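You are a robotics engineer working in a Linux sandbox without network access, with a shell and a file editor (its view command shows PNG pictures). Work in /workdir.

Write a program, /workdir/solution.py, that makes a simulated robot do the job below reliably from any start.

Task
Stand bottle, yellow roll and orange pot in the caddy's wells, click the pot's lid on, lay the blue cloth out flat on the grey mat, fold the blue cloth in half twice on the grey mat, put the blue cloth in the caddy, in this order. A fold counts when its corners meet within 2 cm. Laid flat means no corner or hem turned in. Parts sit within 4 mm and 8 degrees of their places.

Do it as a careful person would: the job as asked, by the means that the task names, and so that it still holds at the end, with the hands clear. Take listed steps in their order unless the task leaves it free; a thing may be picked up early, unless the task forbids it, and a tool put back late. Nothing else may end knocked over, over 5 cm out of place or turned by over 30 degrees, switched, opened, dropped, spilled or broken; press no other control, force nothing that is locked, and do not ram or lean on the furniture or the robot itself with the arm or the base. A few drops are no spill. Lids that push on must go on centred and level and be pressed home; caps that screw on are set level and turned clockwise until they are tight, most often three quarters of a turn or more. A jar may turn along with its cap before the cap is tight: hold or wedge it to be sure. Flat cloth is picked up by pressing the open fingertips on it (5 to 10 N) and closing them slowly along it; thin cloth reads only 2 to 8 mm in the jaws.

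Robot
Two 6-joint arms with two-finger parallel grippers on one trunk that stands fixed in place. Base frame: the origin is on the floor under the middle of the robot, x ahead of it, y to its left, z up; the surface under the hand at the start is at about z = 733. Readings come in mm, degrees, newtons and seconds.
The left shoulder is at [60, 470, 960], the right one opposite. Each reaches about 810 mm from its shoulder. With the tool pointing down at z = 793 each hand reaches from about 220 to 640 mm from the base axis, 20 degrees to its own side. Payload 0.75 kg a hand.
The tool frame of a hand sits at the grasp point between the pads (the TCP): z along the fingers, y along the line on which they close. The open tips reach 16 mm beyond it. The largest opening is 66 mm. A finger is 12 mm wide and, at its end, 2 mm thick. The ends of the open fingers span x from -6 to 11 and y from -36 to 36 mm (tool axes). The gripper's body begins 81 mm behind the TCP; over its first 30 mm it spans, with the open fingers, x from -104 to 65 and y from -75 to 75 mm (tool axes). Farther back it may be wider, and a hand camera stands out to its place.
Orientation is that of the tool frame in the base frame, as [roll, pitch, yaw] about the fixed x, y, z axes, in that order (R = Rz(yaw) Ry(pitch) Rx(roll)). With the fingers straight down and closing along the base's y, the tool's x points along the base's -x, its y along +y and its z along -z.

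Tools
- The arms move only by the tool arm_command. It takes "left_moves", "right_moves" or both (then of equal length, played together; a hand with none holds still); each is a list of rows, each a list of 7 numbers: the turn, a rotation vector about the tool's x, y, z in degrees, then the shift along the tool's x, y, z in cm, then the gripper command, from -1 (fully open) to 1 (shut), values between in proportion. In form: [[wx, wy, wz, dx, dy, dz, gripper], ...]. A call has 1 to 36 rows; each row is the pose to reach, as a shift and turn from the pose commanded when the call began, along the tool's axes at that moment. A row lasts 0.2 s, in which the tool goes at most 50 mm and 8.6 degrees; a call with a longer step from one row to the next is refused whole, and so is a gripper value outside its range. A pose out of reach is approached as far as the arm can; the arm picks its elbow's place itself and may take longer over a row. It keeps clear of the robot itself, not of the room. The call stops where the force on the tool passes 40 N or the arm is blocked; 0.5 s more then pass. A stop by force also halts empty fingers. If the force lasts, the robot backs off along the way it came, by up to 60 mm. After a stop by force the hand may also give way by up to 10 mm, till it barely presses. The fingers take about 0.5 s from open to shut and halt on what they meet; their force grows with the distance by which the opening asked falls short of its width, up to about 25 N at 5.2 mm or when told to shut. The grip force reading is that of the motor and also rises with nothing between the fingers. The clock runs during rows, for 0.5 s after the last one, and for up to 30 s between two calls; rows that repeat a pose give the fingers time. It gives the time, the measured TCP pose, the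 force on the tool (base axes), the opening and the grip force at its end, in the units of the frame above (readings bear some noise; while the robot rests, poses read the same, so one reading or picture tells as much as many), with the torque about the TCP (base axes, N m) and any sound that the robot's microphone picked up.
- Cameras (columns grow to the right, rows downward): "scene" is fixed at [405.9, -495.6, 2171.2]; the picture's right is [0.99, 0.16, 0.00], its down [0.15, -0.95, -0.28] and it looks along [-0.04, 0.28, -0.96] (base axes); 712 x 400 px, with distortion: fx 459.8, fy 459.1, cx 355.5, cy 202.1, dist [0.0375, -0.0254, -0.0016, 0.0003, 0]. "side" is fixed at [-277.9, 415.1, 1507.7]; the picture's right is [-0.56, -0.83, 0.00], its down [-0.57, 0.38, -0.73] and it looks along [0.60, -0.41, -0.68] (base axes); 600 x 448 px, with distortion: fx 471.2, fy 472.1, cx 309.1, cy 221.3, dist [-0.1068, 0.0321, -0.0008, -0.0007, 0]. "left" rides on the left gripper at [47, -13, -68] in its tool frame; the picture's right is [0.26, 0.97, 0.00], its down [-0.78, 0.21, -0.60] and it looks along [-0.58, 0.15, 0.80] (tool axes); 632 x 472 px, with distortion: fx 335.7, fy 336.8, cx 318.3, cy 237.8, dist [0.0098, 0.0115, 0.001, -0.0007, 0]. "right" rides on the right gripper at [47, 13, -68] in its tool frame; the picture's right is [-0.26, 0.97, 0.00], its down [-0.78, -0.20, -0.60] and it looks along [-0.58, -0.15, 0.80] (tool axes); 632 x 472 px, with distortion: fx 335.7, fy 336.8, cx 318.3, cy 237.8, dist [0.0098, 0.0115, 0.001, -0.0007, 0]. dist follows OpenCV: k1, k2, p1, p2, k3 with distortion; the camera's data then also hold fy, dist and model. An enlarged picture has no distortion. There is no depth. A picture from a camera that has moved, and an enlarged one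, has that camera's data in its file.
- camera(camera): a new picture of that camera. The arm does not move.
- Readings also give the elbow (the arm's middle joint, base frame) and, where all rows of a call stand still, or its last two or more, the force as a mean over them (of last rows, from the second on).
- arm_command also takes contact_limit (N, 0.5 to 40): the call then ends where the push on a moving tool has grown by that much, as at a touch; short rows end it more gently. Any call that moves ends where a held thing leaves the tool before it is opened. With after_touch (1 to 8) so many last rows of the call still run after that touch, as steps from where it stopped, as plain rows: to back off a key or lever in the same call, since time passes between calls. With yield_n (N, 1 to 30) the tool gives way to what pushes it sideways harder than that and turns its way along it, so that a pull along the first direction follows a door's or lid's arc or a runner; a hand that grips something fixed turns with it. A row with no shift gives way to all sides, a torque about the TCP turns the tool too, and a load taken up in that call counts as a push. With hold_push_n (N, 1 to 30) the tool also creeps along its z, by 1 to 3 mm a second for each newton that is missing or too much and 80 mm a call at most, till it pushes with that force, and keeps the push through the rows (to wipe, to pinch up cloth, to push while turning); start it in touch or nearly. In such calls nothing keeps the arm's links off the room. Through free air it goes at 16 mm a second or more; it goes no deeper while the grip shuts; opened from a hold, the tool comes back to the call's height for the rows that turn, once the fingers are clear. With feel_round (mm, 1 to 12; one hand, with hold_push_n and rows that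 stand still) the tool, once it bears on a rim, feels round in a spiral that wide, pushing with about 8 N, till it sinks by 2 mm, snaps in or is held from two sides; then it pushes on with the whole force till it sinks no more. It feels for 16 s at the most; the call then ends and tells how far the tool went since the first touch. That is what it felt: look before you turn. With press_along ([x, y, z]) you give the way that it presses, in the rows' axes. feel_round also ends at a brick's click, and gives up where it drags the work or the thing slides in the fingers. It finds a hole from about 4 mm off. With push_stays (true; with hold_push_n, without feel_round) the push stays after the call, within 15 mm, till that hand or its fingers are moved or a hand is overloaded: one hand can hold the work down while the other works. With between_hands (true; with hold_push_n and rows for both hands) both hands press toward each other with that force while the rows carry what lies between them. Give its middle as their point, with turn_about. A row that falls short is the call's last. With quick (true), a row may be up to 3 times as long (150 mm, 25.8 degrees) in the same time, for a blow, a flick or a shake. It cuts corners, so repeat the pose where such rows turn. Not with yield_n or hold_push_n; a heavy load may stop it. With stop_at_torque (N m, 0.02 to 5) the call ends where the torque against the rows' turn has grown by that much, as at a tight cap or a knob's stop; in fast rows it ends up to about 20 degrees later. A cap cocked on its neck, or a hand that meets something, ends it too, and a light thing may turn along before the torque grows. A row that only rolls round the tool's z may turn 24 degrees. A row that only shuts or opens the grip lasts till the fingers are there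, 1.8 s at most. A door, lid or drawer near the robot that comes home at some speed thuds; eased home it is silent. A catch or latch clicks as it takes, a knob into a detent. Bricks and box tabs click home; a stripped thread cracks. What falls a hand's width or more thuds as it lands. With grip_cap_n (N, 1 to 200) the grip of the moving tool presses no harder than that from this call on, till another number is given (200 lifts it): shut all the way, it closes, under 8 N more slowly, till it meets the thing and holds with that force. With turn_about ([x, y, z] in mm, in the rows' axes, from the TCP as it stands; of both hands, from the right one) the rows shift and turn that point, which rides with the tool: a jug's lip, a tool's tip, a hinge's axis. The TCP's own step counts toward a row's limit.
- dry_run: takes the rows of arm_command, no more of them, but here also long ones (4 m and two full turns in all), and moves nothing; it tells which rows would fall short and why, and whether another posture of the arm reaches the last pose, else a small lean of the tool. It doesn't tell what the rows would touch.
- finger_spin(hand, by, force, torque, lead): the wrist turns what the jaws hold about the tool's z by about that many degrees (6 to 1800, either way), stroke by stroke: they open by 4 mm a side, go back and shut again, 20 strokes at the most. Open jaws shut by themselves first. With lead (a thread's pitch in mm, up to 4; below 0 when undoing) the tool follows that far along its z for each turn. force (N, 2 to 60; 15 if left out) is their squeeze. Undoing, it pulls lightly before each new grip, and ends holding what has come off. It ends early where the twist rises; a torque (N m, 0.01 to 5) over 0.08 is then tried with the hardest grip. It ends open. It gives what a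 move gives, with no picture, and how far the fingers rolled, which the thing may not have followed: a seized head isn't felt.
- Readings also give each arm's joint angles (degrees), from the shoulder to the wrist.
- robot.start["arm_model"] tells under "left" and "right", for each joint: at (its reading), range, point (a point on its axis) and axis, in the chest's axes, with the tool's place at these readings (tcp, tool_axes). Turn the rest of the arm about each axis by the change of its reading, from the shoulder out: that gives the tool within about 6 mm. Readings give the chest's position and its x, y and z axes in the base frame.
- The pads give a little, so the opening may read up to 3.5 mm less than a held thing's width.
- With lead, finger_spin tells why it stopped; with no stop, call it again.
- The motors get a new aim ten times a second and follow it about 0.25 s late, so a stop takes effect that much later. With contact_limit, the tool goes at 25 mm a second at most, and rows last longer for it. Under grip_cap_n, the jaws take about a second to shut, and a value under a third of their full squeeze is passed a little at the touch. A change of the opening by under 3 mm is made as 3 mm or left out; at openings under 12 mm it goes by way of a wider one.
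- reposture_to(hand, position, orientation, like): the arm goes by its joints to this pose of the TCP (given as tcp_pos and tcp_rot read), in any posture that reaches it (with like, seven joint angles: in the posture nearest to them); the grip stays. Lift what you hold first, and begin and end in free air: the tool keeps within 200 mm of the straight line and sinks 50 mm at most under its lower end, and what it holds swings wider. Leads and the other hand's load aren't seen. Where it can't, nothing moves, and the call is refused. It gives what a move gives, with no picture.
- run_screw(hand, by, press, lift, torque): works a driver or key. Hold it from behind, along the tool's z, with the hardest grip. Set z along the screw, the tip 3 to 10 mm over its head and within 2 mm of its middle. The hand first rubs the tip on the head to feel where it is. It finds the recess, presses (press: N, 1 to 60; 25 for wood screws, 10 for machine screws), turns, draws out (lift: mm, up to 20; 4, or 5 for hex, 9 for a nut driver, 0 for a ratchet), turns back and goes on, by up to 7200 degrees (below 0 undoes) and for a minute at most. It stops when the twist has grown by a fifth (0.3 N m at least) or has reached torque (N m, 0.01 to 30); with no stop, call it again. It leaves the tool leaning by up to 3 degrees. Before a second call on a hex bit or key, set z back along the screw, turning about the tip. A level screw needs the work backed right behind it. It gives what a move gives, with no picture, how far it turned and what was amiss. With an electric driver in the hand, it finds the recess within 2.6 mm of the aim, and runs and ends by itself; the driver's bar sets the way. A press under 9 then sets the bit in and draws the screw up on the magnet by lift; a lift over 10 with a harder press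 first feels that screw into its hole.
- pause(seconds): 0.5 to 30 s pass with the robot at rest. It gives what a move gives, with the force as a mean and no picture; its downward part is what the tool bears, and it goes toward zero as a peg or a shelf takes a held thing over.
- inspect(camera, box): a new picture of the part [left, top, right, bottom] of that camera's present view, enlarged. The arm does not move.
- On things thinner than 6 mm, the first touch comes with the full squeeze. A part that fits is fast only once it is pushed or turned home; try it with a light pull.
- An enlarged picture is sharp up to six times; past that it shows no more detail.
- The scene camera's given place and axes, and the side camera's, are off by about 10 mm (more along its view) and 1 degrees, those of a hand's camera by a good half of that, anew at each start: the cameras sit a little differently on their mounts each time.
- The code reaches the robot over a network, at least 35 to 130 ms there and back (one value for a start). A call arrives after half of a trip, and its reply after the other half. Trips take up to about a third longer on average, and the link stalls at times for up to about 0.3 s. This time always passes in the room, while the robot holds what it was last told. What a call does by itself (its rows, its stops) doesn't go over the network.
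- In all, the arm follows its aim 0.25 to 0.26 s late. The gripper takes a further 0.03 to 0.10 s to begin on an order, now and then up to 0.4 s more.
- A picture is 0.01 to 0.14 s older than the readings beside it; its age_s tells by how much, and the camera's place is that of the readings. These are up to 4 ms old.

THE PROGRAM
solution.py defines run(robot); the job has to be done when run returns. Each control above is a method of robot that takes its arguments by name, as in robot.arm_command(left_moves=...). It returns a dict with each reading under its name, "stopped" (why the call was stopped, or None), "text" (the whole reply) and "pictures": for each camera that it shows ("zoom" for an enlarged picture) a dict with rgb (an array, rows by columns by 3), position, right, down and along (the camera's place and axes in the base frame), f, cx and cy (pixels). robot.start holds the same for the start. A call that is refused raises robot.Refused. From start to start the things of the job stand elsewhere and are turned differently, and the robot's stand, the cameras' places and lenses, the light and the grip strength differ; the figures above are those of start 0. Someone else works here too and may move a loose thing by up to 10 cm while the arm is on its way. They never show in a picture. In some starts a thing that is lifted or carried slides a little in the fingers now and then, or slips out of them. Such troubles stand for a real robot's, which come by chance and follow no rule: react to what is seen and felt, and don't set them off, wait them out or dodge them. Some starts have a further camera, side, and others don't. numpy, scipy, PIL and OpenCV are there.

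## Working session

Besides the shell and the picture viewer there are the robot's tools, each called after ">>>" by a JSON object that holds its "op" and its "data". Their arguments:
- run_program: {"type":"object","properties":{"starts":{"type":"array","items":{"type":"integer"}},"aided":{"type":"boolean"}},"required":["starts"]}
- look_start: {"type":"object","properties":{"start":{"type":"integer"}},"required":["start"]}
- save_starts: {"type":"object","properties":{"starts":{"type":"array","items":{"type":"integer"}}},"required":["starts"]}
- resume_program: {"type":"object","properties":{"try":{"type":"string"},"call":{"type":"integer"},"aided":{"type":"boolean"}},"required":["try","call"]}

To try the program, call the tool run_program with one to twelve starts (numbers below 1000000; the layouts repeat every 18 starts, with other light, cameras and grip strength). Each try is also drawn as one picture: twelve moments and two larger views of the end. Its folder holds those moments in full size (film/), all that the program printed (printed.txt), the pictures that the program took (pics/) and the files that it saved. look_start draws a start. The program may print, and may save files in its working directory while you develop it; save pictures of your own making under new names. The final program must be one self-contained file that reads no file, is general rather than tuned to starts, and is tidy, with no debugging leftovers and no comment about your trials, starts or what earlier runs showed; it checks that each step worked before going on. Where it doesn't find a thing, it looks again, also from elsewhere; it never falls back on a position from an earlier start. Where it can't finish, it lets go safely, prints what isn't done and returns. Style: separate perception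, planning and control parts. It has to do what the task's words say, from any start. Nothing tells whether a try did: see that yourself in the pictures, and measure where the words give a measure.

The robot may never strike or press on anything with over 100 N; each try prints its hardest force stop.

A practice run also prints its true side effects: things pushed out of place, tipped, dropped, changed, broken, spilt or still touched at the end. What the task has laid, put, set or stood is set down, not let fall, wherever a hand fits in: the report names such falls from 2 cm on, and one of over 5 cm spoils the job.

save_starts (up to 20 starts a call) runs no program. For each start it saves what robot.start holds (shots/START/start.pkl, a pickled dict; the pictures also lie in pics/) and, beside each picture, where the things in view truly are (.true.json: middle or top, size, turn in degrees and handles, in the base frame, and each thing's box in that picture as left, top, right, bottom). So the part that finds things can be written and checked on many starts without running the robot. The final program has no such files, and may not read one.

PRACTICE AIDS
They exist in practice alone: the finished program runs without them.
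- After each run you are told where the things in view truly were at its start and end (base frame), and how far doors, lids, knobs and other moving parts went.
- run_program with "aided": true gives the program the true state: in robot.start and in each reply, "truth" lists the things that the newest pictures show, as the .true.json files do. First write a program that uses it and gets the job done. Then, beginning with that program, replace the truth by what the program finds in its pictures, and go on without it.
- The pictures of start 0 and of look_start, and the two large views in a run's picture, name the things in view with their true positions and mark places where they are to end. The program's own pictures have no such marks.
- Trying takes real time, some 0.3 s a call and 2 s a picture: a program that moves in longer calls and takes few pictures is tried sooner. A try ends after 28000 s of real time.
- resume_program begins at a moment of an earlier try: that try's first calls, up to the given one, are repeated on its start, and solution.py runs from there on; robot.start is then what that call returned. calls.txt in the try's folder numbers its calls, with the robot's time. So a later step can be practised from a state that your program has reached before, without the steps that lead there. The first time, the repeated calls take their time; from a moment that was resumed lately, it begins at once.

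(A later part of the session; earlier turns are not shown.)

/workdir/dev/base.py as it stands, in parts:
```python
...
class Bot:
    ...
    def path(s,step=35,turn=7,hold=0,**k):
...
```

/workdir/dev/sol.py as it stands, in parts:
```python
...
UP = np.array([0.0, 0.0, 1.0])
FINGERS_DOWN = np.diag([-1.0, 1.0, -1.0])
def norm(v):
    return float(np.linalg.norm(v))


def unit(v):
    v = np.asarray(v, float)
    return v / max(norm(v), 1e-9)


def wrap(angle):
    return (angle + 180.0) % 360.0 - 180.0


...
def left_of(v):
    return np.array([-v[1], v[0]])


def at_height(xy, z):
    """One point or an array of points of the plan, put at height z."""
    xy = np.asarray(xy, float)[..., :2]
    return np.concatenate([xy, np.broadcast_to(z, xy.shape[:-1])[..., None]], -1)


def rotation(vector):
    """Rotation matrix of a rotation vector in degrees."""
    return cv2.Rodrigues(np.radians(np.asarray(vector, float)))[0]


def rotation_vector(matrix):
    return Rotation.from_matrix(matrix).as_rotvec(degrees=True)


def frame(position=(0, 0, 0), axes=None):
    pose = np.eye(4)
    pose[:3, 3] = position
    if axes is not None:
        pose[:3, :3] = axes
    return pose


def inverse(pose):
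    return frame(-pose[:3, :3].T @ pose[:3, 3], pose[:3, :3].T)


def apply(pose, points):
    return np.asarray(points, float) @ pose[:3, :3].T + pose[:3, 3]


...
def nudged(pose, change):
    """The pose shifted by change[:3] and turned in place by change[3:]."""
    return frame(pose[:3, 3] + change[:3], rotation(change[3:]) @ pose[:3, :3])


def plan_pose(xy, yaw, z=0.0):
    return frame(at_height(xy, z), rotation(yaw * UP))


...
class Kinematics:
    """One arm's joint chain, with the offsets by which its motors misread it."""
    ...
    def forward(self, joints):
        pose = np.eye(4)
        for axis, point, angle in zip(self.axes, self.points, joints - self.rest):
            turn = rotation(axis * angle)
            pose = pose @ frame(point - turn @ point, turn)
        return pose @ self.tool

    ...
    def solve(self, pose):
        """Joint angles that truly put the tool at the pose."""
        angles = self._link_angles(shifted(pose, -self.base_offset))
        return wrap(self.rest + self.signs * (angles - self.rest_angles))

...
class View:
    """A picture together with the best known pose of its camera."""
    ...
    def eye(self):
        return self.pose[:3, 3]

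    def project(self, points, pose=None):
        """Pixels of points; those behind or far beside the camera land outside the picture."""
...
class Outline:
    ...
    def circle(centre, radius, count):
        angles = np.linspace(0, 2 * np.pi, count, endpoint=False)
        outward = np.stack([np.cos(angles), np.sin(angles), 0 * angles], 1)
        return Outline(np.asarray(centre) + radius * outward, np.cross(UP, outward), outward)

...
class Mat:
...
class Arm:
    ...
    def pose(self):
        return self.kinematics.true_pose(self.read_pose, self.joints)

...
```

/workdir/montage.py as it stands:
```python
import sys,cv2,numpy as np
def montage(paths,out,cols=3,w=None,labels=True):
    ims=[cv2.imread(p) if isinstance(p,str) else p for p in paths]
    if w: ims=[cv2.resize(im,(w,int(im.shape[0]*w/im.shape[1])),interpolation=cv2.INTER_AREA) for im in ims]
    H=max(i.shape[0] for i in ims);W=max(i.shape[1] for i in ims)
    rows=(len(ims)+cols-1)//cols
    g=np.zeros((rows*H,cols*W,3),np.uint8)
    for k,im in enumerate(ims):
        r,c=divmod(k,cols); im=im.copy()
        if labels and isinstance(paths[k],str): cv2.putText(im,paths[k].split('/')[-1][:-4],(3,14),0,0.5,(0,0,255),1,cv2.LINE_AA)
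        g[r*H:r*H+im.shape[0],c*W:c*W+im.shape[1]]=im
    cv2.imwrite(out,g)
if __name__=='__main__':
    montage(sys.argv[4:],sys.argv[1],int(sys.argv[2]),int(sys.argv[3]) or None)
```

>>> {"op": "run_program", "data": {"starts": [8], "aided": true}}

```text
start 8: the program ran to its end; ended at 57 s after 17 calls; force stops 0; side effects: none; picture: runs/012_start8/film.png
truly, at the start (base frame, mm): caddy middle [515.0, -335.0, 745.0], turned 37.0 degrees; small cleaner bottle middle [411.0, 319.0, 782.0], turned 70.0 degrees; bag roll middle [332.0, 289.0, 772.0], turned -10.0 degrees; shard pot middle [301.0, 433.0, 760.0], turned -74.0 degrees; shard pot lid middle [457.0, 411.0, 743.0], turned -1.0 degrees; blue cloth middle [657.0, 312.0, 744.0], its own corners [[666.0, 401.0, 731.0], [626.0, 334.0, 731.0], [616.0, 170.0, 734.0], [688.0, 308.0, 752.0]], 21% lying open; grey mat top [475.0, 29.0, 733.0], turned -90.0 degrees; caddy top [537.0, -363.0, 734.0], turned 37.0 degrees
truly, at the end (base frame, mm): caddy middle [515.0, -335.0, 745.0], turned 37.0 degrees; small cleaner bottle middle [411.0, 319.0, 782.0], turned 70.0 degrees; bag roll middle [332.0, 289.0, 772.0], turned -10.0 degrees; shard pot middle [301.0, 433.0, 760.0], turned -74.0 degrees; shard pot lid middle [457.0, 411.0, 743.0], turned -1.0 degrees; blue cloth middle [657.0, 312.0, 744.0], its own corners [[666.0, 401.0, 731.0], [626.0, 334.0, 731.0], [616.0, 170.0, 734.0], [688.0, 308.0, 752.0]], 21% lying open; grey mat top [475.0, 29.0, 733.0], turned -90.0 degrees; caddy top [537.0, -363.0, 734.0], turned 37.0 degrees; blue tablet carton middle [268.0, -555.0, 738.0], turned 3.0 degrees; white order box left lid wing middle [338.0, -673.0, 731.0], turned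 to 0.0 degrees (shut 90.0, open 0.0); white order box left back ear middle [263.0, -663.0, 731.0], turned to 0.0 degrees (shut 90.0, open 0.0); white order box left side middle [186.0, -663.0, 731.0], turned to 0.0 degrees (shut 90.0, open 0.0); white order box lid flap middle [403.0, -770.0, 731.0], turned to 0.0 degrees (shut 90.0, open 0.0); leaflet middle [592.0, -770.0, 863.0], turned -90.0 degrees; white order box lid middle [336.0, -770.0, 731.0], turned to -0.0 degrees (shut 90.0, open 0.0)
truly, parts that move: white order box left back ear turns from 90 (shut) to 0 (open) degrees: 0 at the start, 0 to 0 on the way, 0 at the end; white order box left lid wing turns from 90 (shut) to 0 (open) degrees: 0 at the start, 0 to 0 on the way, 0 at the end; white order box left side turns from 90 (shut) to 0 (open) degrees: 0 at the start, 0 to 0 on the way, 0 at the end; white order box left front ear turns from 90 (shut) to 0 (open) degrees: -0 at the start, -0 to -0 on the way, -0 at the end; white order box lid flap turns from 90 (shut) to 0 (open) degrees: 0 at the start, 0 to 0 on the way, 0 at the end; white order box lid turns from 90 (shut) to 0 (open) degrees: -0 at the start, -0 to -0 on the way, -0 at the end
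time: 56.6
left_tcp_pos: [285.3, 229.6, 926.0]
left_tcp_rot: [-178.4, 4.9, 154.2]
left_wrist_force: [1.5, -0.6, -0.7]
left_mean force: [1.38, -0.97, 0.31]
left_wrist_torque: [-0.01, 0.03, -0.04]
left_gripper_width: 66.1
left_grasp_force: 0.0
left_joint angles: [47.0, -2.8, 0.0, 120.0, -0.3, 57.7, 21.3]
left_elbow: [91.2, 437.0, 1263.0]
right_tcp_pos: [419.6, -381.0, 925.4]
right_tcp_rot: [179.8, 1.2, -115.7]
right_wrist_force: [2.7, 0.4, -0.4]
right_mean force: [3.08, 0.77, -0.31]
right_wrist_torque: [0.01, 0.04, -0.04]
right_gripper_width: 66.1
right_grasp_force: 0.0
right_joint angles: [13.4, 7.0, 0.0, 107.7, 1.1, 64.7, -51.4]
right_elbow: [153.0, -448.0, 1250.0]
left joints allow a turn about the tool's z of: [190.0, -150.0]
right joints allow a turn about the tool's z of: [220.0, -120.0]
chest position: [-0.1, 0.0, 959.9]
chest axes: [[1.0, 0.0, 0.0], [0.0, 1.0, 0.0], [0.0, 0.0, 1.0]]
```

```bash
cd /workdir; cat > dev/drift.py <<'E'
import sys,pickle; sys.path.insert(0,'/workdir/dev')
from sol import *
np.set_printoptions(precision=2,suppress=True,linewidth=200)
start,rec=pickle.load(open(sys.argv[1],'rb'))
def rd(r,h): return frame(r[h+'_tcp_pos'],Rotation.from_euler('xyz',r[h+'_tcp_rot'],degrees=True).as_matrix())
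chest=frame(start["chest position"], np.array(start["chest axes"], float).T)
for h in('left','right'):
  k=Kinematics(start['arm_model'][h],chest)
  for H in (1,2,3,4):
    cmd=rd(start,h);last=cmd;E=[]
    for name,kw,r in rec:
        row=np.array(kw[h+'_moves'][-1]);W=rotation(row[:3]);d=row[3:6]*10;R=last[:3,:3]
        if H==1: cmd=cmd@frame(d,W)
        if H==2: cmd=frame(cmd[:3,3]+R@d,R@W@R.T@cmd[:3,:3])
        if H==3: cmd=frame(cmd[:3,3]+R@d,cmd[:3,:3]@W)
        if H==4: cmd=last@frame(d,W)
        last=rd(r,h);E.append(wrap(k.solve(cmd)-k.solve(last)))
    E=np.array(E);print(h,H,'rms',np.sqrt((E**2).mean(0)),'mean',E.mean(0))
    if H in(1,2) and h=='left':print(E)
E
python3 dev/drift.py runs/012_start8/rec.pkl
```

```text
left 1 rms [0.32 0.51 0.4  0.34 0.16 0.42] mean [-0.   -0.23 -0.07  0.15 -0.05 -0.14]
[[ 0.23 -0.3   0.18  0.52 -0.04 -0.77]
 [-0.01  0.3  -0.29 -0.07 -0.25 -0.08]
 [ 0.34  0.17 -0.44  0.24 -0.04  0.27]
 [ 0.02 -0.78  0.35  0.62 -0.12 -0.4 ]
 [-0.27  0.29 -0.56 -0.01 -0.05  0.21]
 [ 0.35 -0.76 -0.51  0.28  0.22 -0.47]
 [-0.45  0.3  -0.43  0.26  0.02 -0.53]
 [ 0.28 -0.89  0.31  0.38 -0.11  0.01]
 [-0.22 -0.6   0.31 -0.38 -0.03  0.61]
 [ 0.38  0.09 -0.24 -0.03 -0.2  -0.41]
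 [-0.22 -0.81  0.4  -0.6  -0.19  0.55]
 [ 0.2   0.26 -0.61  0.25  0.26 -0.13]
 [ 0.23  0.09 -0.3   0.38 -0.13 -0.6 ]
 [-0.59 -0.7   0.61  0.34 -0.11 -0.01]
 [-0.3   0.21 -0.39 -0.03 -0.26 -0.04]
 [-0.36 -0.6   0.31  0.02 -0.06 -0.67]
 [ 0.38 -0.2   0.16  0.33  0.18  0.06]]
left 2 rms [0.78 1.79 1.11 1.22 0.71 1.4 ] mean [-0.48 -1.48  0.73 -0.03 -0.2  -0.71]
[[ 0.23 -0.3   0.18  0.52 -0.04 -0.77]
 [-0.43 -0.09 -0.19 -0.41  0.28 -0.44]
 [-0.03 -0.13 -0.33 -0.04  0.41 -0.16]
 [-0.42 -1.18  0.38  0.38  0.67 -0.86]
 [-0.78 -0.23 -0.48 -0.46  0.54 -0.22]
 [-0.32 -1.51 -0.1   0.23  0.35 -1.28]
 [-1.45 -0.06 -0.33  1.01  0.48 -1.84]
 [-0.58 -1.93  1.4   0.61 -0.79 -1.1 ]
 [-0.4  -1.38  0.4  -1.98 -0.1   1.01]
 [ 0.06 -1.5   1.17 -0.81 -1.47 -0.6 ]
 [-0.36 -2.34  1.72 -2.56 -1.25  1.59]
 [ 0.44 -2.03  1.32 -1.28 -0.62  0.21]
 [-0.94 -1.43  0.68  2.39  0.45 -3.04]
 [-0.91 -3.26  2.32  0.17 -0.86 -0.63]
 [-0.71 -2.22  1.31 -0.21 -1.19 -0.74]
 [-1.95 -2.52  1.21  2.12  0.12 -3.36]
 [ 0.49 -3.03  1.8  -0.25 -0.3   0.14]]
left 3 rms [0.75 1.32 0.49 0.36 0.71 0.86] mean [-0.6  -1.13  0.24  0.26  0.54 -0.79]
left 4 rms [0.5  0.76 0.62 0.57 0.21 0.71] mean [ 0.01 -0.09 -0.01 -0.02  0.03  0.05]
right 1 rms [0.38 0.57 0.78 0.9  0.37 0.77] mean [ 0.25  0.31 -0.61 -0.8   0.34  0.53]
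right 2 rms [1.26 1.19 0.98 1.26 1.28 1.59] mean [-1.01 -0.92  0.05 -0.66  0.23 -0.9 ]
right 3 rms [1.15 0.73 0.77 0.69 1.16 0.98] mean [-1.03 -0.48 -0.56 -0.59  1.09 -0.82]
right 4 rms [0.5  0.78 0.7  0.42 0.4  0.65] mean [-0.02 -0.07 -0.04 -0.1   0.05  0.03]
```

```bash
cd /workdir; cat > dev/drift2.py <<'E'
import sys,pickle; sys.path.insert(0,'/workdir/dev')
from sol import *
np.set_printoptions(precision=2,suppress=True,linewidth=220)
start,rec=pickle.load(open(sys.argv[1],'rb'))
def rd(r,h): return frame(r[h+'_tcp_pos'],Rotation.from_euler('xyz',r[h+'_tcp_rot'],degrees=True).as_matrix())
chest=frame(start["chest position"], np.array(start["chest axes"], float).T)
def jac(k,q):
    T=k.forward(q);J=[]
    for j in range(6):
        T2=k.forward(q+0.01*np.eye(6)[j]);J.append(np.r_[(T2[:3,3]-T[:3,3])/1000,np.radians(rotation_vector(T2[:3,:3]@T[:3,:3].T))]/np.radians(.01))
    return np.array(J).T
for h in('left','right'):
    k=Kinematics(start['arm_model'][h],chest)
    print(h,start[h+'_tcp_pos'],start[h+'_tcp_rot'],start[h+'_wrist_force'],start[h+'_wrist_torque'])
    def lags(x):
        cmd=nudged(frame(start[h+'_tcp_pos'],FINGERS_DOWN),x);E=[];TAU=[];S=[];Q=[]
        for name,kw,r in rec:
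            rows=np.array(kw[h+'_moves']);path=[k.solve(cmd)]+[k.solve(cmd@frame(row[3:6]*10,rotation(row[:3]))) for row in rows]
            row=rows[-1];cmd=cmd@frame(row[3:6]*10,rotation(row[:3]))
            s=np.zeros(6)
            for a,b in zip(path,path[1:]): s=np.clip(s+(b-a)/0.5,-1,1)
            q=k.solve(rd(r,h));E.append(wrap(k.solve(cmd)-q));S.append(s);Q.append(q)
            TAU.append(jac(k,q).T@np.r_[r.get(h+'_mean force',r[h+'_wrist_force']),r[h+'_wrist_torque']])
        return np.array(E),np.array(TAU),np.array(S),np.array(Q)
    def res(x):
        E,TAU,S,Q=lags(x[:6]);return (E-S*x[6:]).ravel()
    f=least_squares(lambda x:res(x-1),np.ones(12),diff_step=1e-3);x=f.x-1;print('x',x,'rms',np.sqrt((f.fun.reshape(-1,6)**2).mean(0)))
    E,TAU,S,Q=lags(x[:6])
    for e,t,s,q in zip(E,TAU,S,Q): print(e,t,s.round(1),q[1:3].round())
    for j in range(6):
        p=np.polyfit(TAU[:,j],E[:,j],1);print(j,p,np.std(E[:,j]-np.polyval(p,TAU[:,j])))
E
python3 dev/drift2.py runs/012_start8/rec.pkl
```

```text
left [353.3, 290.0, 1070.6] [179.4, -0.9, 179.9] [-0.1, 0.4, -1.0] [-0.02, -0.02, -0.03]
x [ 0.44 -0.07 -0.17  0.74  0.73 -0.06  0.28  0.44  0.39 -0.47  0.1   0.31] rms [0.13 0.21 0.15 0.25 0.17 0.28]
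[ 0.25 -0.16  0.24  0.31 -0.17 -0.66] [-0.19 -0.08 -0.73 -0.14 -0.38 -0.01] [ 1.  -0.9  1.   0.1 -1.  -1. ] [-15. 116.]
[-0.02  0.39 -0.36 -0.36 -0.32  0.08] [0.14 0.34 0.92 0.12 0.47 0.04] [-1.  1. -1.  1. -1. -1.] [ 10. 105.]
[ 0.35  0.25 -0.5  -0.   -0.09  0.36] [ 0.03  0.22  0.93 -0.04  0.61 -0.03] [ 1.   1.  -1.   0.1  1.   1. ] [21. 76.]
[ 0.03 -0.66  0.35  0.35 -0.22 -0.27] [-0.13 -0.01 -0.84 -0.06 -0.51  0.05] [ 1. -1.  1. -0. -1.  1.] [ -0. 109.]
[-0.27  0.36 -0.63 -0.27 -0.12  0.35] [ 0.08  0.3   0.97  0.02  0.54 -0.03] [-1.  1. -1.  0. -1.  1.] [ 11. 102.]
[ 0.37 -0.69 -0.56  0.03  0.14 -0.35] [-0.18  0.56  0.5  -0.11  0.07  0.02] [ 1. -1. -1.  0.  1. -1.] [10. 97.]
[-0.43  0.36 -0.49  0.04 -0.03 -0.43] [0.25 0.34 0.96 0.15 0.56 0.05] [-1.  1. -1.  0.  1. -1.] [18. 80.]
[ 0.27 -0.79  0.26  0.13 -0.18  0.14] [-0.03  0.09 -0.88 -0.01 -0.64  0.01] [ 1. -1.  1. -0. -1.  1.] [ 13. 100.]
[-0.18 -0.58  0.25 -0.61 -0.13  0.77] [ 0.16 -0.06 -0.89  0.04 -0.56 -0.03] [-1.  -1.   1.   0.6 -1.   1. ] [ -2. 114.]
[ 0.4   0.15 -0.31 -0.27 -0.27 -0.28] [-0.16  0.22  0.86 -0.06  0.45  0.03] [ 1.  1. -1. -0.  1. -1.] [10. 97.]
[-0.2  -0.79  0.31 -0.87 -0.27  0.74] [ 0.05  0.17 -0.72  0.   -0.45 -0.01] [-1. -1.  1.  1. -1.  1.] [  6. 113.]
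[ 0.22  0.33 -0.65  0.01  0.18 -0.01] [-0.08  0.12  0.9  -0.09  0.59 -0.02] [ 1.  1. -1.  1.  1.  1.] [10. 93.]
[ 0.24  0.18 -0.34  0.12 -0.19 -0.49] [-0.28  0.31  0.88 -0.05  0.53  0.09] [ 1.  1. -1. -0. -1. -1.] [14. 88.]
[-0.55 -0.63  0.59  0.11 -0.21  0.12] [ 0.12 -0.05 -0.95  0.03 -0.65 -0.03] [-1. -1.  1.  0.  1.  1.] [ -0. 103.]
[-0.26  0.26 -0.44 -0.25 -0.35  0.09] [0.08 0.18 1.05 0.04 0.67 0.02] [-1.   1.  -1.   0.  -1.  -0.5] [  3. 101.]
[-0.31 -0.55  0.27 -0.21 -0.15 -0.53] [ 0.23  0.02 -0.91  0.15 -0.6   0.02] [-1. -1.  1. -0. -1. -1.] [  0. 104.]
[ 0.37 -0.08  0.14  0.06  0.08  0.21] [-0.07 -0.15 -0.63 -0.05 -0.32 -0.04] [ 1.  -0.5  1.  -0.1 -1.   1. ] [ -3. 120.]
0 [-1.59  0.02] 0.19005478258802028
1 [ 0.85 -0.28] 0.42764161809900675
2 [-0.45 -0.07] 0.12334285839249455
3 [-1.55 -0.11] 0.27951820212320355
4 [ 0.02 -0.14] 0.14650026090677254
5 [-7.    0.04] 0.3306052995732278
right [349.4, -38.6, 1003.0] [-178.8, -0.8, -179.6] [0.3, -1.0, 0.0] [0.02, 0.04, 0.0]
x [-1.29 -0.25  3.37 -0.41  0.87  0.46  0.26  0.43  0.44  0.07 -0.03  0.37] rms [0.11 0.19 0.18 0.26 0.18 0.25]
[ 0.21 -0.55  0.19  0.62  0.06 -0.96] [-0.08  0.08 -0.81 -0.02 -0.56  0.05] [ 1.  -1.   1.  -0.3 -0.6 -1. ] [-16. 117.]
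[-0.15  0.32 -0.46  0.15 -0.36  0.29] [-0.08  0.23  0.83 -0.1   0.5  -0.06] [-1.  1. -1.  1. -1.  1.] [  5. 101.]
[-0.33 -0.29  0.44 -0.11  0.08  0.52] [ 0.02 -0.09 -0.81  0.03 -0.52  0.  ] [-1.  -1.   1.  -0.1  1.   1. ] [-17. 127.]
[-0.08  0.18 -0.76 -0.46 -0.01 -0.1 ] [0.15 0.28 0.79 0.09 0.31 0.04] [-1.   0.7 -1.   0.2  1.  -1. ] [-17. 122.]
[ 0.29  0.44 -0.53  0.13 -0.14 -0.14] [-0.06  0.12  0.86 -0.07  0.49  0.04] [ 1.   1.  -1.   0.6  1.  -1. ] [ -5. 110.]
[-0.33  0.23 -0.49  0.11 -0.2   0.4 ] [ 0.18  0.22  1.09  0.05  0.67 -0.02] [-1.   1.  -1.   0.1 -1.   1. ] [15. 89.]
[ 0.12 -0.72  0.55  0.4  -0.18 -0.84] [-0.13 -0.07 -0.89 -0.06 -0.56  0.01] [ 1.  -1.   1.  -0.3  1.  -1. ] [ -4. 109.]
[-0.52  0.27 -0.34  0.32 -0.33 -0.51] [0.06 0.39 1.1  0.03 0.62 0.01] [-1.  1. -1. -0.  1. -1.] [17. 79.]
[-0.18 -0.66  0.4   0.03 -0.16 -0.23] [ 0.12 -0.06 -0.95  0.1  -0.57  0.06] [-1.  -1.   1.   0.3 -1.  -1. ] [ -6. 109.]
[-0.12  0.54 -0.83 -0.26  0.06  0.65] [ 0.05  0.24  0.99 -0.05  0.58 -0.06] [-1.   1.  -1.   0.2 -1.   1. ] [ -1. 106.]
[ 0.39  0.2  -0.39  0.05 -0.3  -0.12] [-0.04  0.36  1.23 -0.01  0.79  0.04] [ 1.   1.  -1.  -0.3  1.  -1. ] [19. 78.]
[-0.24 -0.75  0.45  0.01 -0.09  0.53] [ 0.17 -0.03 -0.93  0.04 -0.61 -0.03] [-1.  -1.   1.   0.2 -1.   1. ] [ -0. 105.]
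[-0.3   0.47  0.18 -0.25  0.08 -0.17] [ 0.09 -0.37 -0.49  0.08 -0.12  0.  ] [-1.   1.   1.  -1.   0.7 -1. ] [  0. 116.]
[ 0.25 -0.25  0.18 -0.13  0.11  0.2 ] [-0.09 -0.1  -0.75 -0.06 -0.42 -0.03] [ 1.  -1.   1.   0.1 -1.   1. ] [-11. 127.]
[ 0.25  0.45 -0.57 -0.03 -0.04 -0.29] [-0.1   0.15  0.72 -0.07  0.34 -0.  ] [ 1.   1.  -1.  -0.1  1.  -1. ] [ -9. 118.]
[ 0.29  0.16 -0.43  0.2  -0.23  0.11] [-0.16  0.25  0.92 -0.05  0.64  0.02] [ 1.   1.  -1.  -0.3  1.   1. ] [21. 77.]
[-0.3  -0.7   0.27 -0.29 -0.07 -0.27] [-0.04  0.04 -0.91  0.05 -0.6   0.04] [-1.  -1.   1.  -1.  -0.6 -1. ] [  7. 108.]
0 [-1.76 -0.04] 0.1990708957543983
1 [ 0.99 -0.14] 0.4245408675373633
2 [-0.48 -0.07] 0.1646176296060658
3 [-1.63  0.03] 0.24468678017011278
4 [-0.14 -0.09] 0.1273002334828934
5 [-8.07 -0.  ] 0.33856164037619
```

```bash
cd /workdir; python3 montage.py pics/m.png 4 400 runs/005_start1/z_scene_{bottle,roll,pot,lid}.png runs/005_start1/z_side_{bottle,roll,pot,lid}.png; python3 montage.py pics/m2.png 2 700 runs/005_start1/z_{scene,side}_caddy.png runs/005_start8/z_scene_caddy.png runs/005_start5/z_scene_caddy.png
```

```text
(no output)
```

View /workdir/pics/m.png

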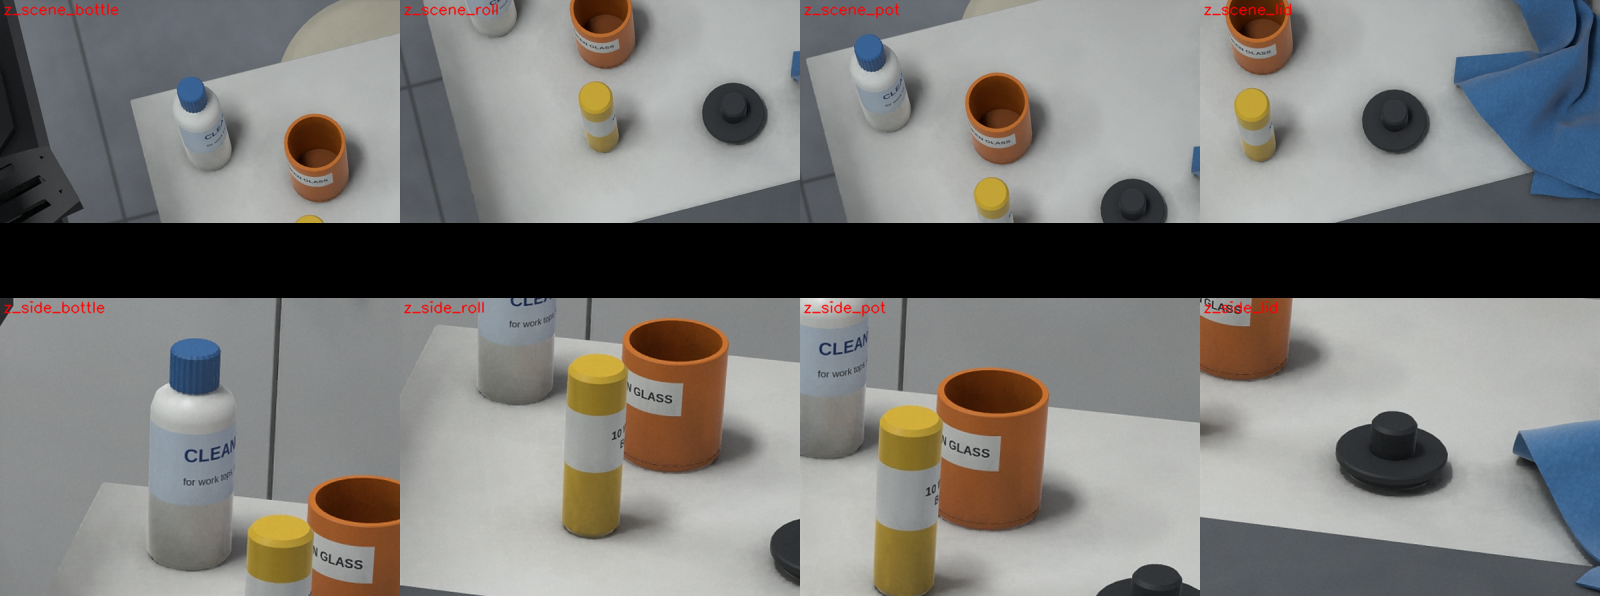

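View /workdir/pics/m2.png

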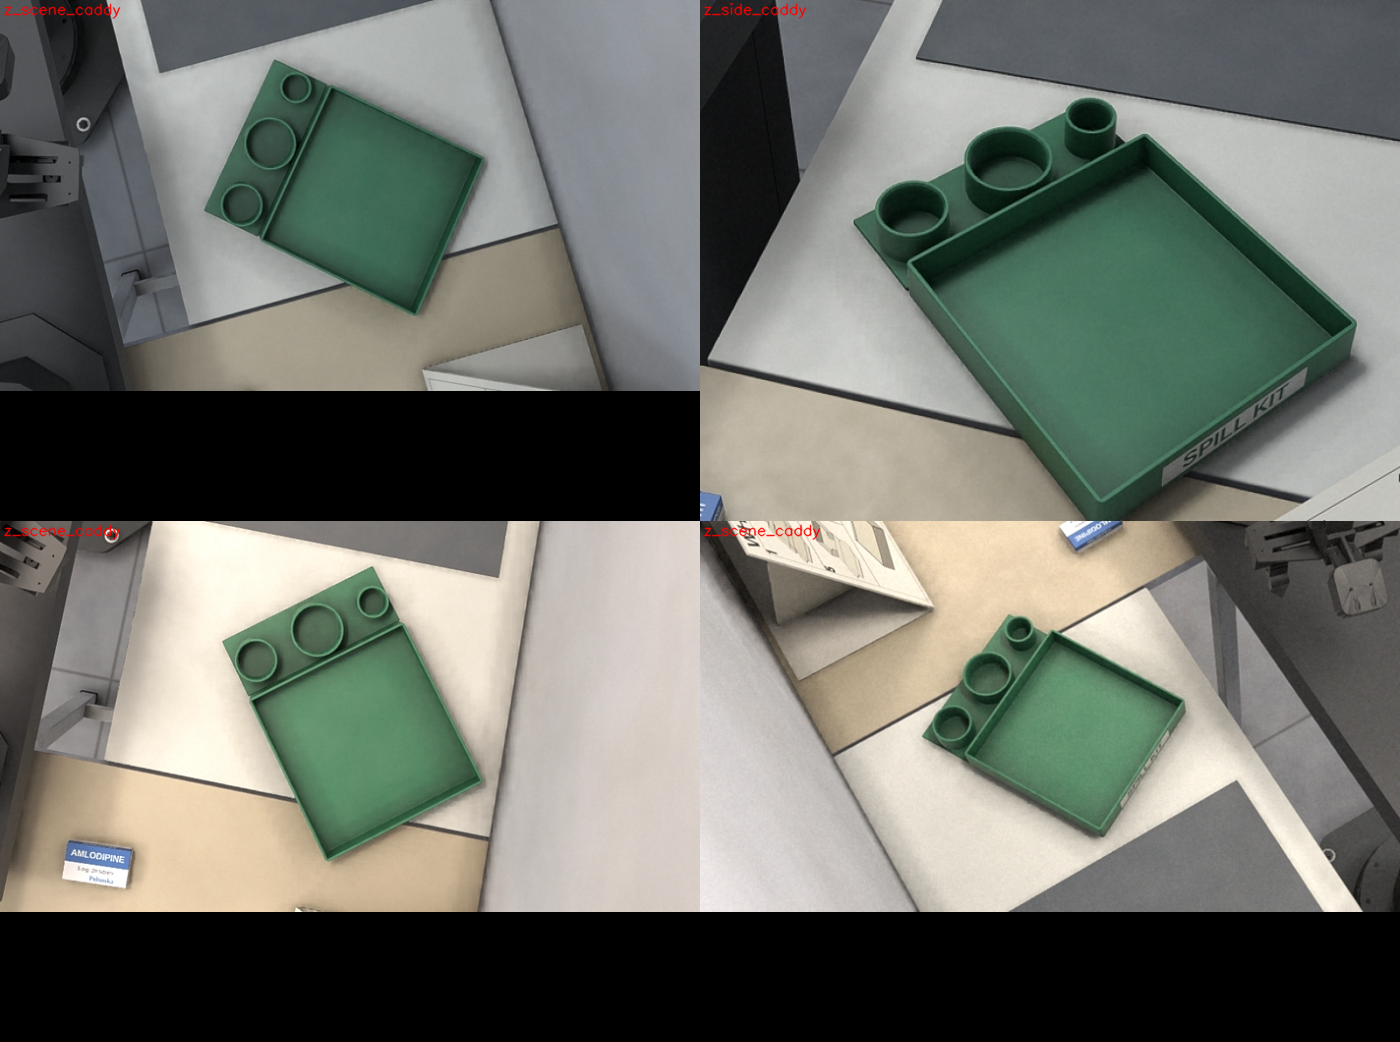

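```bash
cd /workdir; cat > dev/util.py <<'E'
import sys,pickle,glob,os; sys.path.insert(0,'/workdir/dev')
from sol import *
np.set_printoptions(precision=1,suppress=True,linewidth=200)
def load_view(name):
    name=name[:-4] if name.endswith('.png') else name
    v=View.__new__(View);v.__dict__.update(pickle.load(open(name+'.view','rb')));v.rgb=cv2.imread(name+'.png')[...,::-1].astype(np.float32);return v
def warp(v,P):
    px=v.project(P).astype(np.float32);return cv2.remap(v.rgb,px[...,0],px[...,1],cv2.INTER_CUBIC)
def out(name,ims,cols=None):
    if isinstance(ims,list):
        h=max(i.shape[0] for i in ims);w=max(i.shape[1] for i in ims);cols=cols or len(ims)
        ims=[np.pad(i if i.ndim==3 else np.dstack([i]*3),((0,h-i.shape[0]),(0,w-i.shape[1]),(0,0))) for i in ims]
        while len(ims)%cols: ims.append(ims[0]*0)
        ims=np.vstack([np.hstack(ims[k:k+cols]) for k in range(0,len(ims),cols)])
    cv2.imwrite('/workdir/pics/'+name+'.png',np.clip(ims,0,255).astype(np.uint8)[...,::-1])
def draw(im,px,c=(255,0,0),r=1):
    for p in np.reshape(px,(-1,2)): cv2.circle(im,tuple(int(round(a)) for a in p),r,c,-1)
E
python3 - <<'E'
import sys; sys.path.insert(0,'/workdir/dev')
from util import *
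t=pickle.load(open('runs/005_start1/truth.pkl','rb'));print(type(t));
for x in t: print(x if not isinstance(x,dict) else {k:x[k] for k in x if k in('name','centre','top','yaw')})
print(pickle.load(open('runs/005_start1/state.pkl','rb'))['more'])
E
```

```text
<class 'dict'>
caddy
small cleaner bottle
bag roll
shard pot
shard pot lid
blue cloth
grey mat_top
caddy_top
green tablet carton
{'mat': (array([470.7,  31.2]), 0.4509961542919507)}
```

```bash
cd /workdir; cat > dev/meas.py <<'E'
from util import *
d='runs/005_start1/';t=pickle.load(open(d+'truth.pkl','rb'));mat=Mat(*pickle.load(open(d+'state.pkl','rb'))['more']['mat'])
W=mat.pose@inverse(plan_pose(t['grey mat_top']['top'],0))
ims=[];S=5
for n,k in(('small cleaner bottle','bottle'),('bag roll','roll'),('shard pot','pot'),('shard pot lid','lid')):
    v=load_view(d+'z_side_'+k);c=apply(W,t[n]['centre']);c[2]=730;w=at_height(left_of(unit((c-v.eye)[:2])),0)
    u,z=np.meshgrid(np.arange(-36,36,1/S),np.arange(115,-20,-1/S));im=warp(v,c-u[...,None]*w+z[...,None]*UP)
    print(k,'elev',np.degrees(np.arctan2(v.eye[2]-770,norm((c-v.eye)[:2]))))
    if k=='lid': im=255*(im/255)**.5
    for a in range(-30,31,10): im[::3,int((a+36)*S)]=(255,0,0)
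    for a in range(-10,111,10): im[int((115-a)*S),::3]=(255,0,0);cv2.putText(im,str(a),(0,int((115-a)*S)),0,.4,(255,255,0))
    ims.append(im)
out('m',ims)
ims=[];S=5
for d,cam,z in(('runs/005_start1/','side',760),('runs/005_start8/','scene',760)):
    t=pickle.load(open(d+'truth.pkl','rb'));mat=Mat(*pickle.load(open(d+'state.pkl','rb'))['more']['mat']);W=mat.pose@inverse(plan_pose(t['grey mat_top']['top'],0))
    v=load_view(d+'z_%s_caddy'%cam);P=W@plan_pose(t['caddy']['centre'],t['caddy']['yaw']);print(t['caddy']['yaw'],apply(inverse(P),v.eye))
    x,y=np.meshgrid(np.arange(-120,120,1/S),np.arange(150,40,-1/S));im=warp(v,apply(P,np.dstack([x,y,0*x+z])))*1.4
    for a in range(-110,111,10): im[::4,int((a+120)*S)]=(255,0,0);cv2.putText(im,str(a),(int((a+120)*S),12),0,.4,(255,255,0))
    for a in range(50,150,10): im[int((150-a)*S),::4]=(255,0,0);cv2.putText(im,str(a),(0,int((150-a)*S)),0,.4,(255,255,0))
    ims.append(im)
out('m2',ims,1)
E
cd /workdir; PYTHONPATH=dev python3 dev/meas.py
```

```text
Traceback (most recent call last):
  File "/workdir/dev/meas.py", line 1, in <module>
    from util import *
  File "/workdir/dev/util.py", line 2, in <module>
    from sol import *
  File "/workdir/dev/sol.py", line 10, in <module>
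    import cv2
ModuleNotFoundError: No module named 'cv2'
```

View /workdir/pics/m.png

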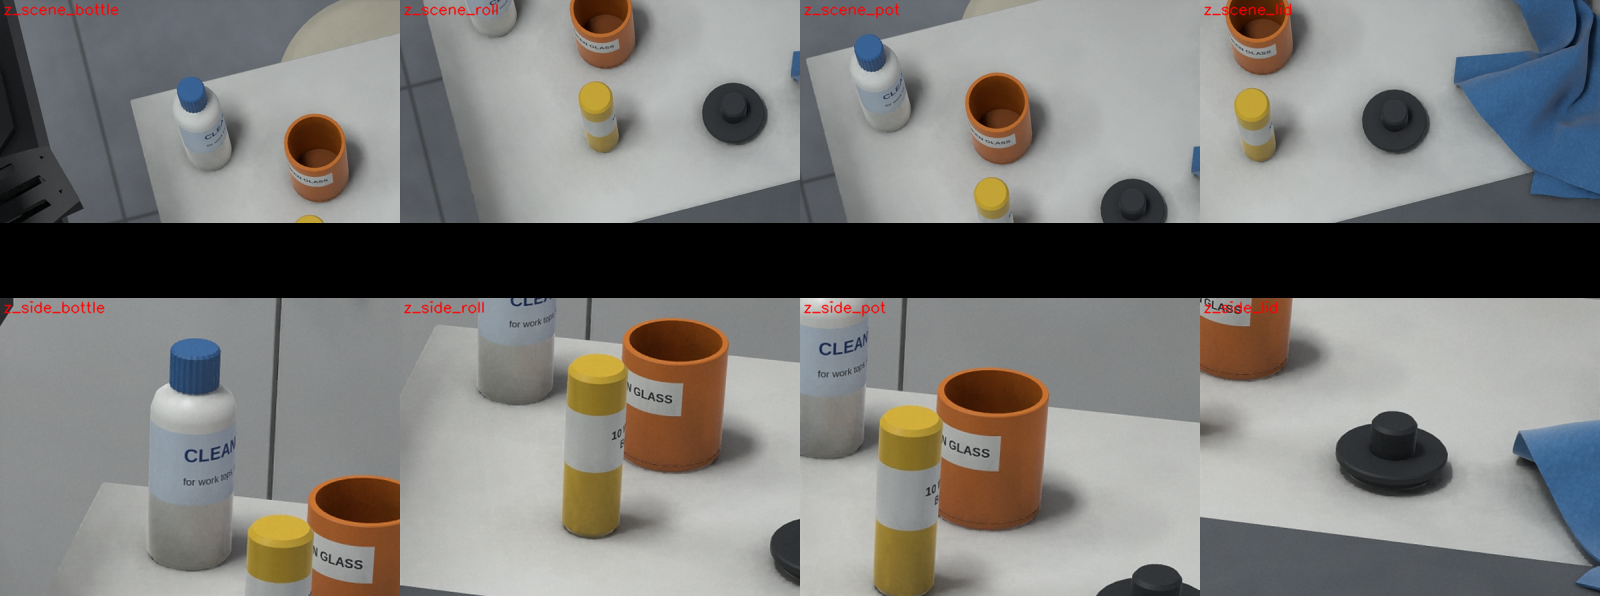

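View /workdir/pics/m2.png

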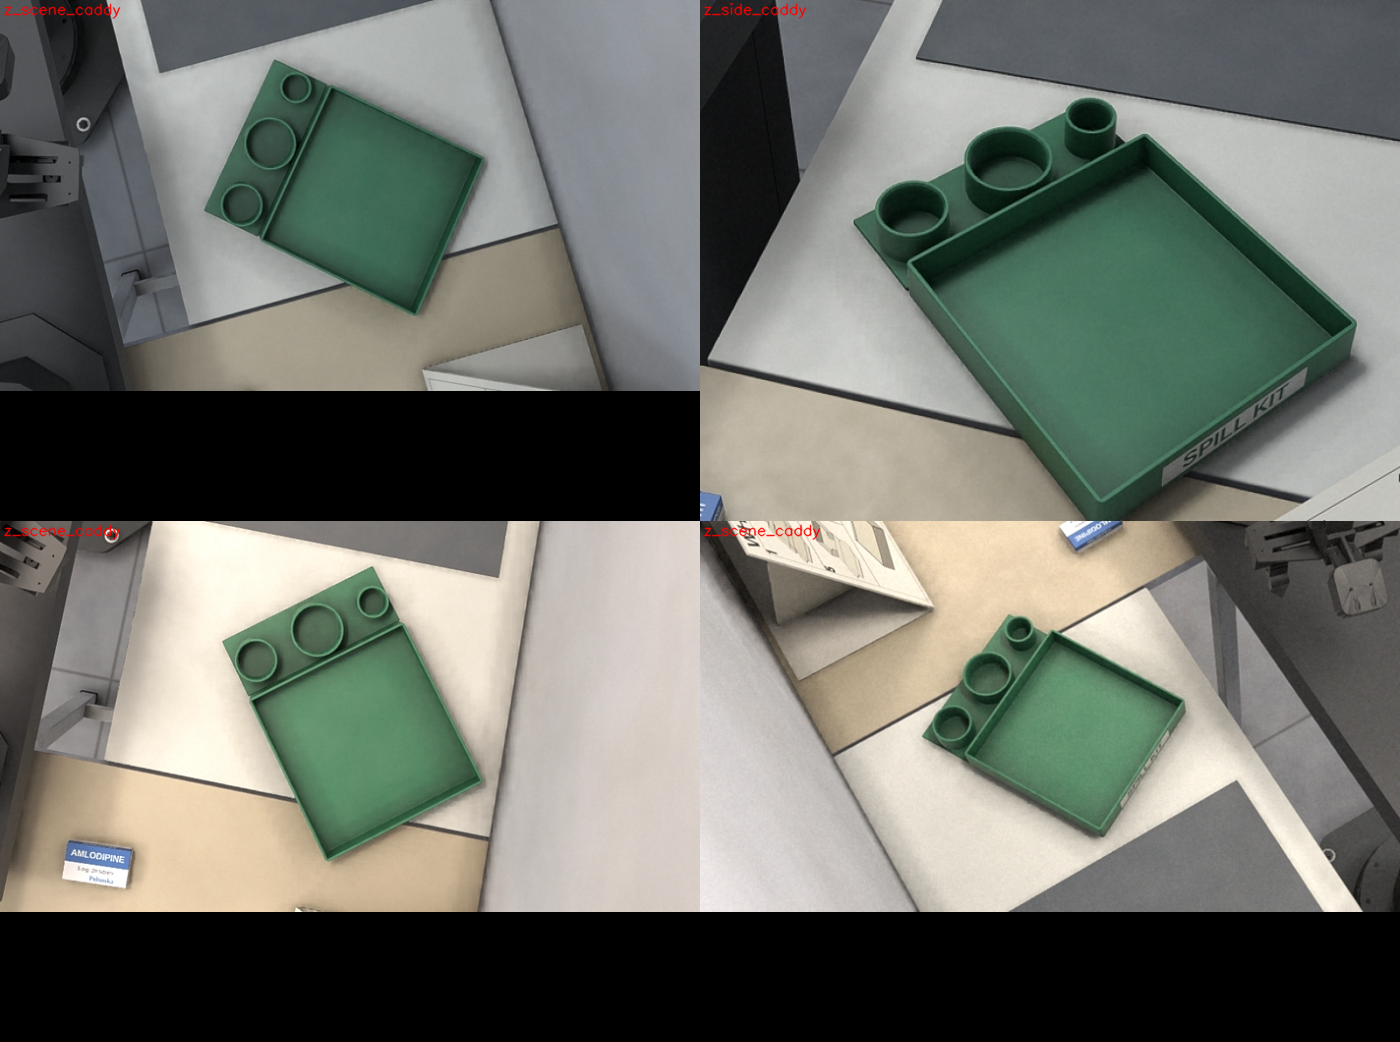

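```bash
cd /workdir; python3 dev/meas.py
```

```text
bottle elev 25.645206893316015
roll elev 28.302870320330754
pot elev 26.733337550377055
lid elev 28.783568538708444
50.0 [-343.9 -404.5 1399.2]
37.0 [ -19.6  189.2 1912. ]/workdir/dev/meas.py:9: RuntimeWarning: invalid value encountered in sqrt
  if k=='lid': im=255*(im/255)**.5
/workdir/dev/util.py:15: RuntimeWarning: invalid value encountered in cast
  cv2.imwrite('/workdir/pics/'+name+'.png',np.clip(ims,0,255).astype(np.uint8)[...,::-1])
```

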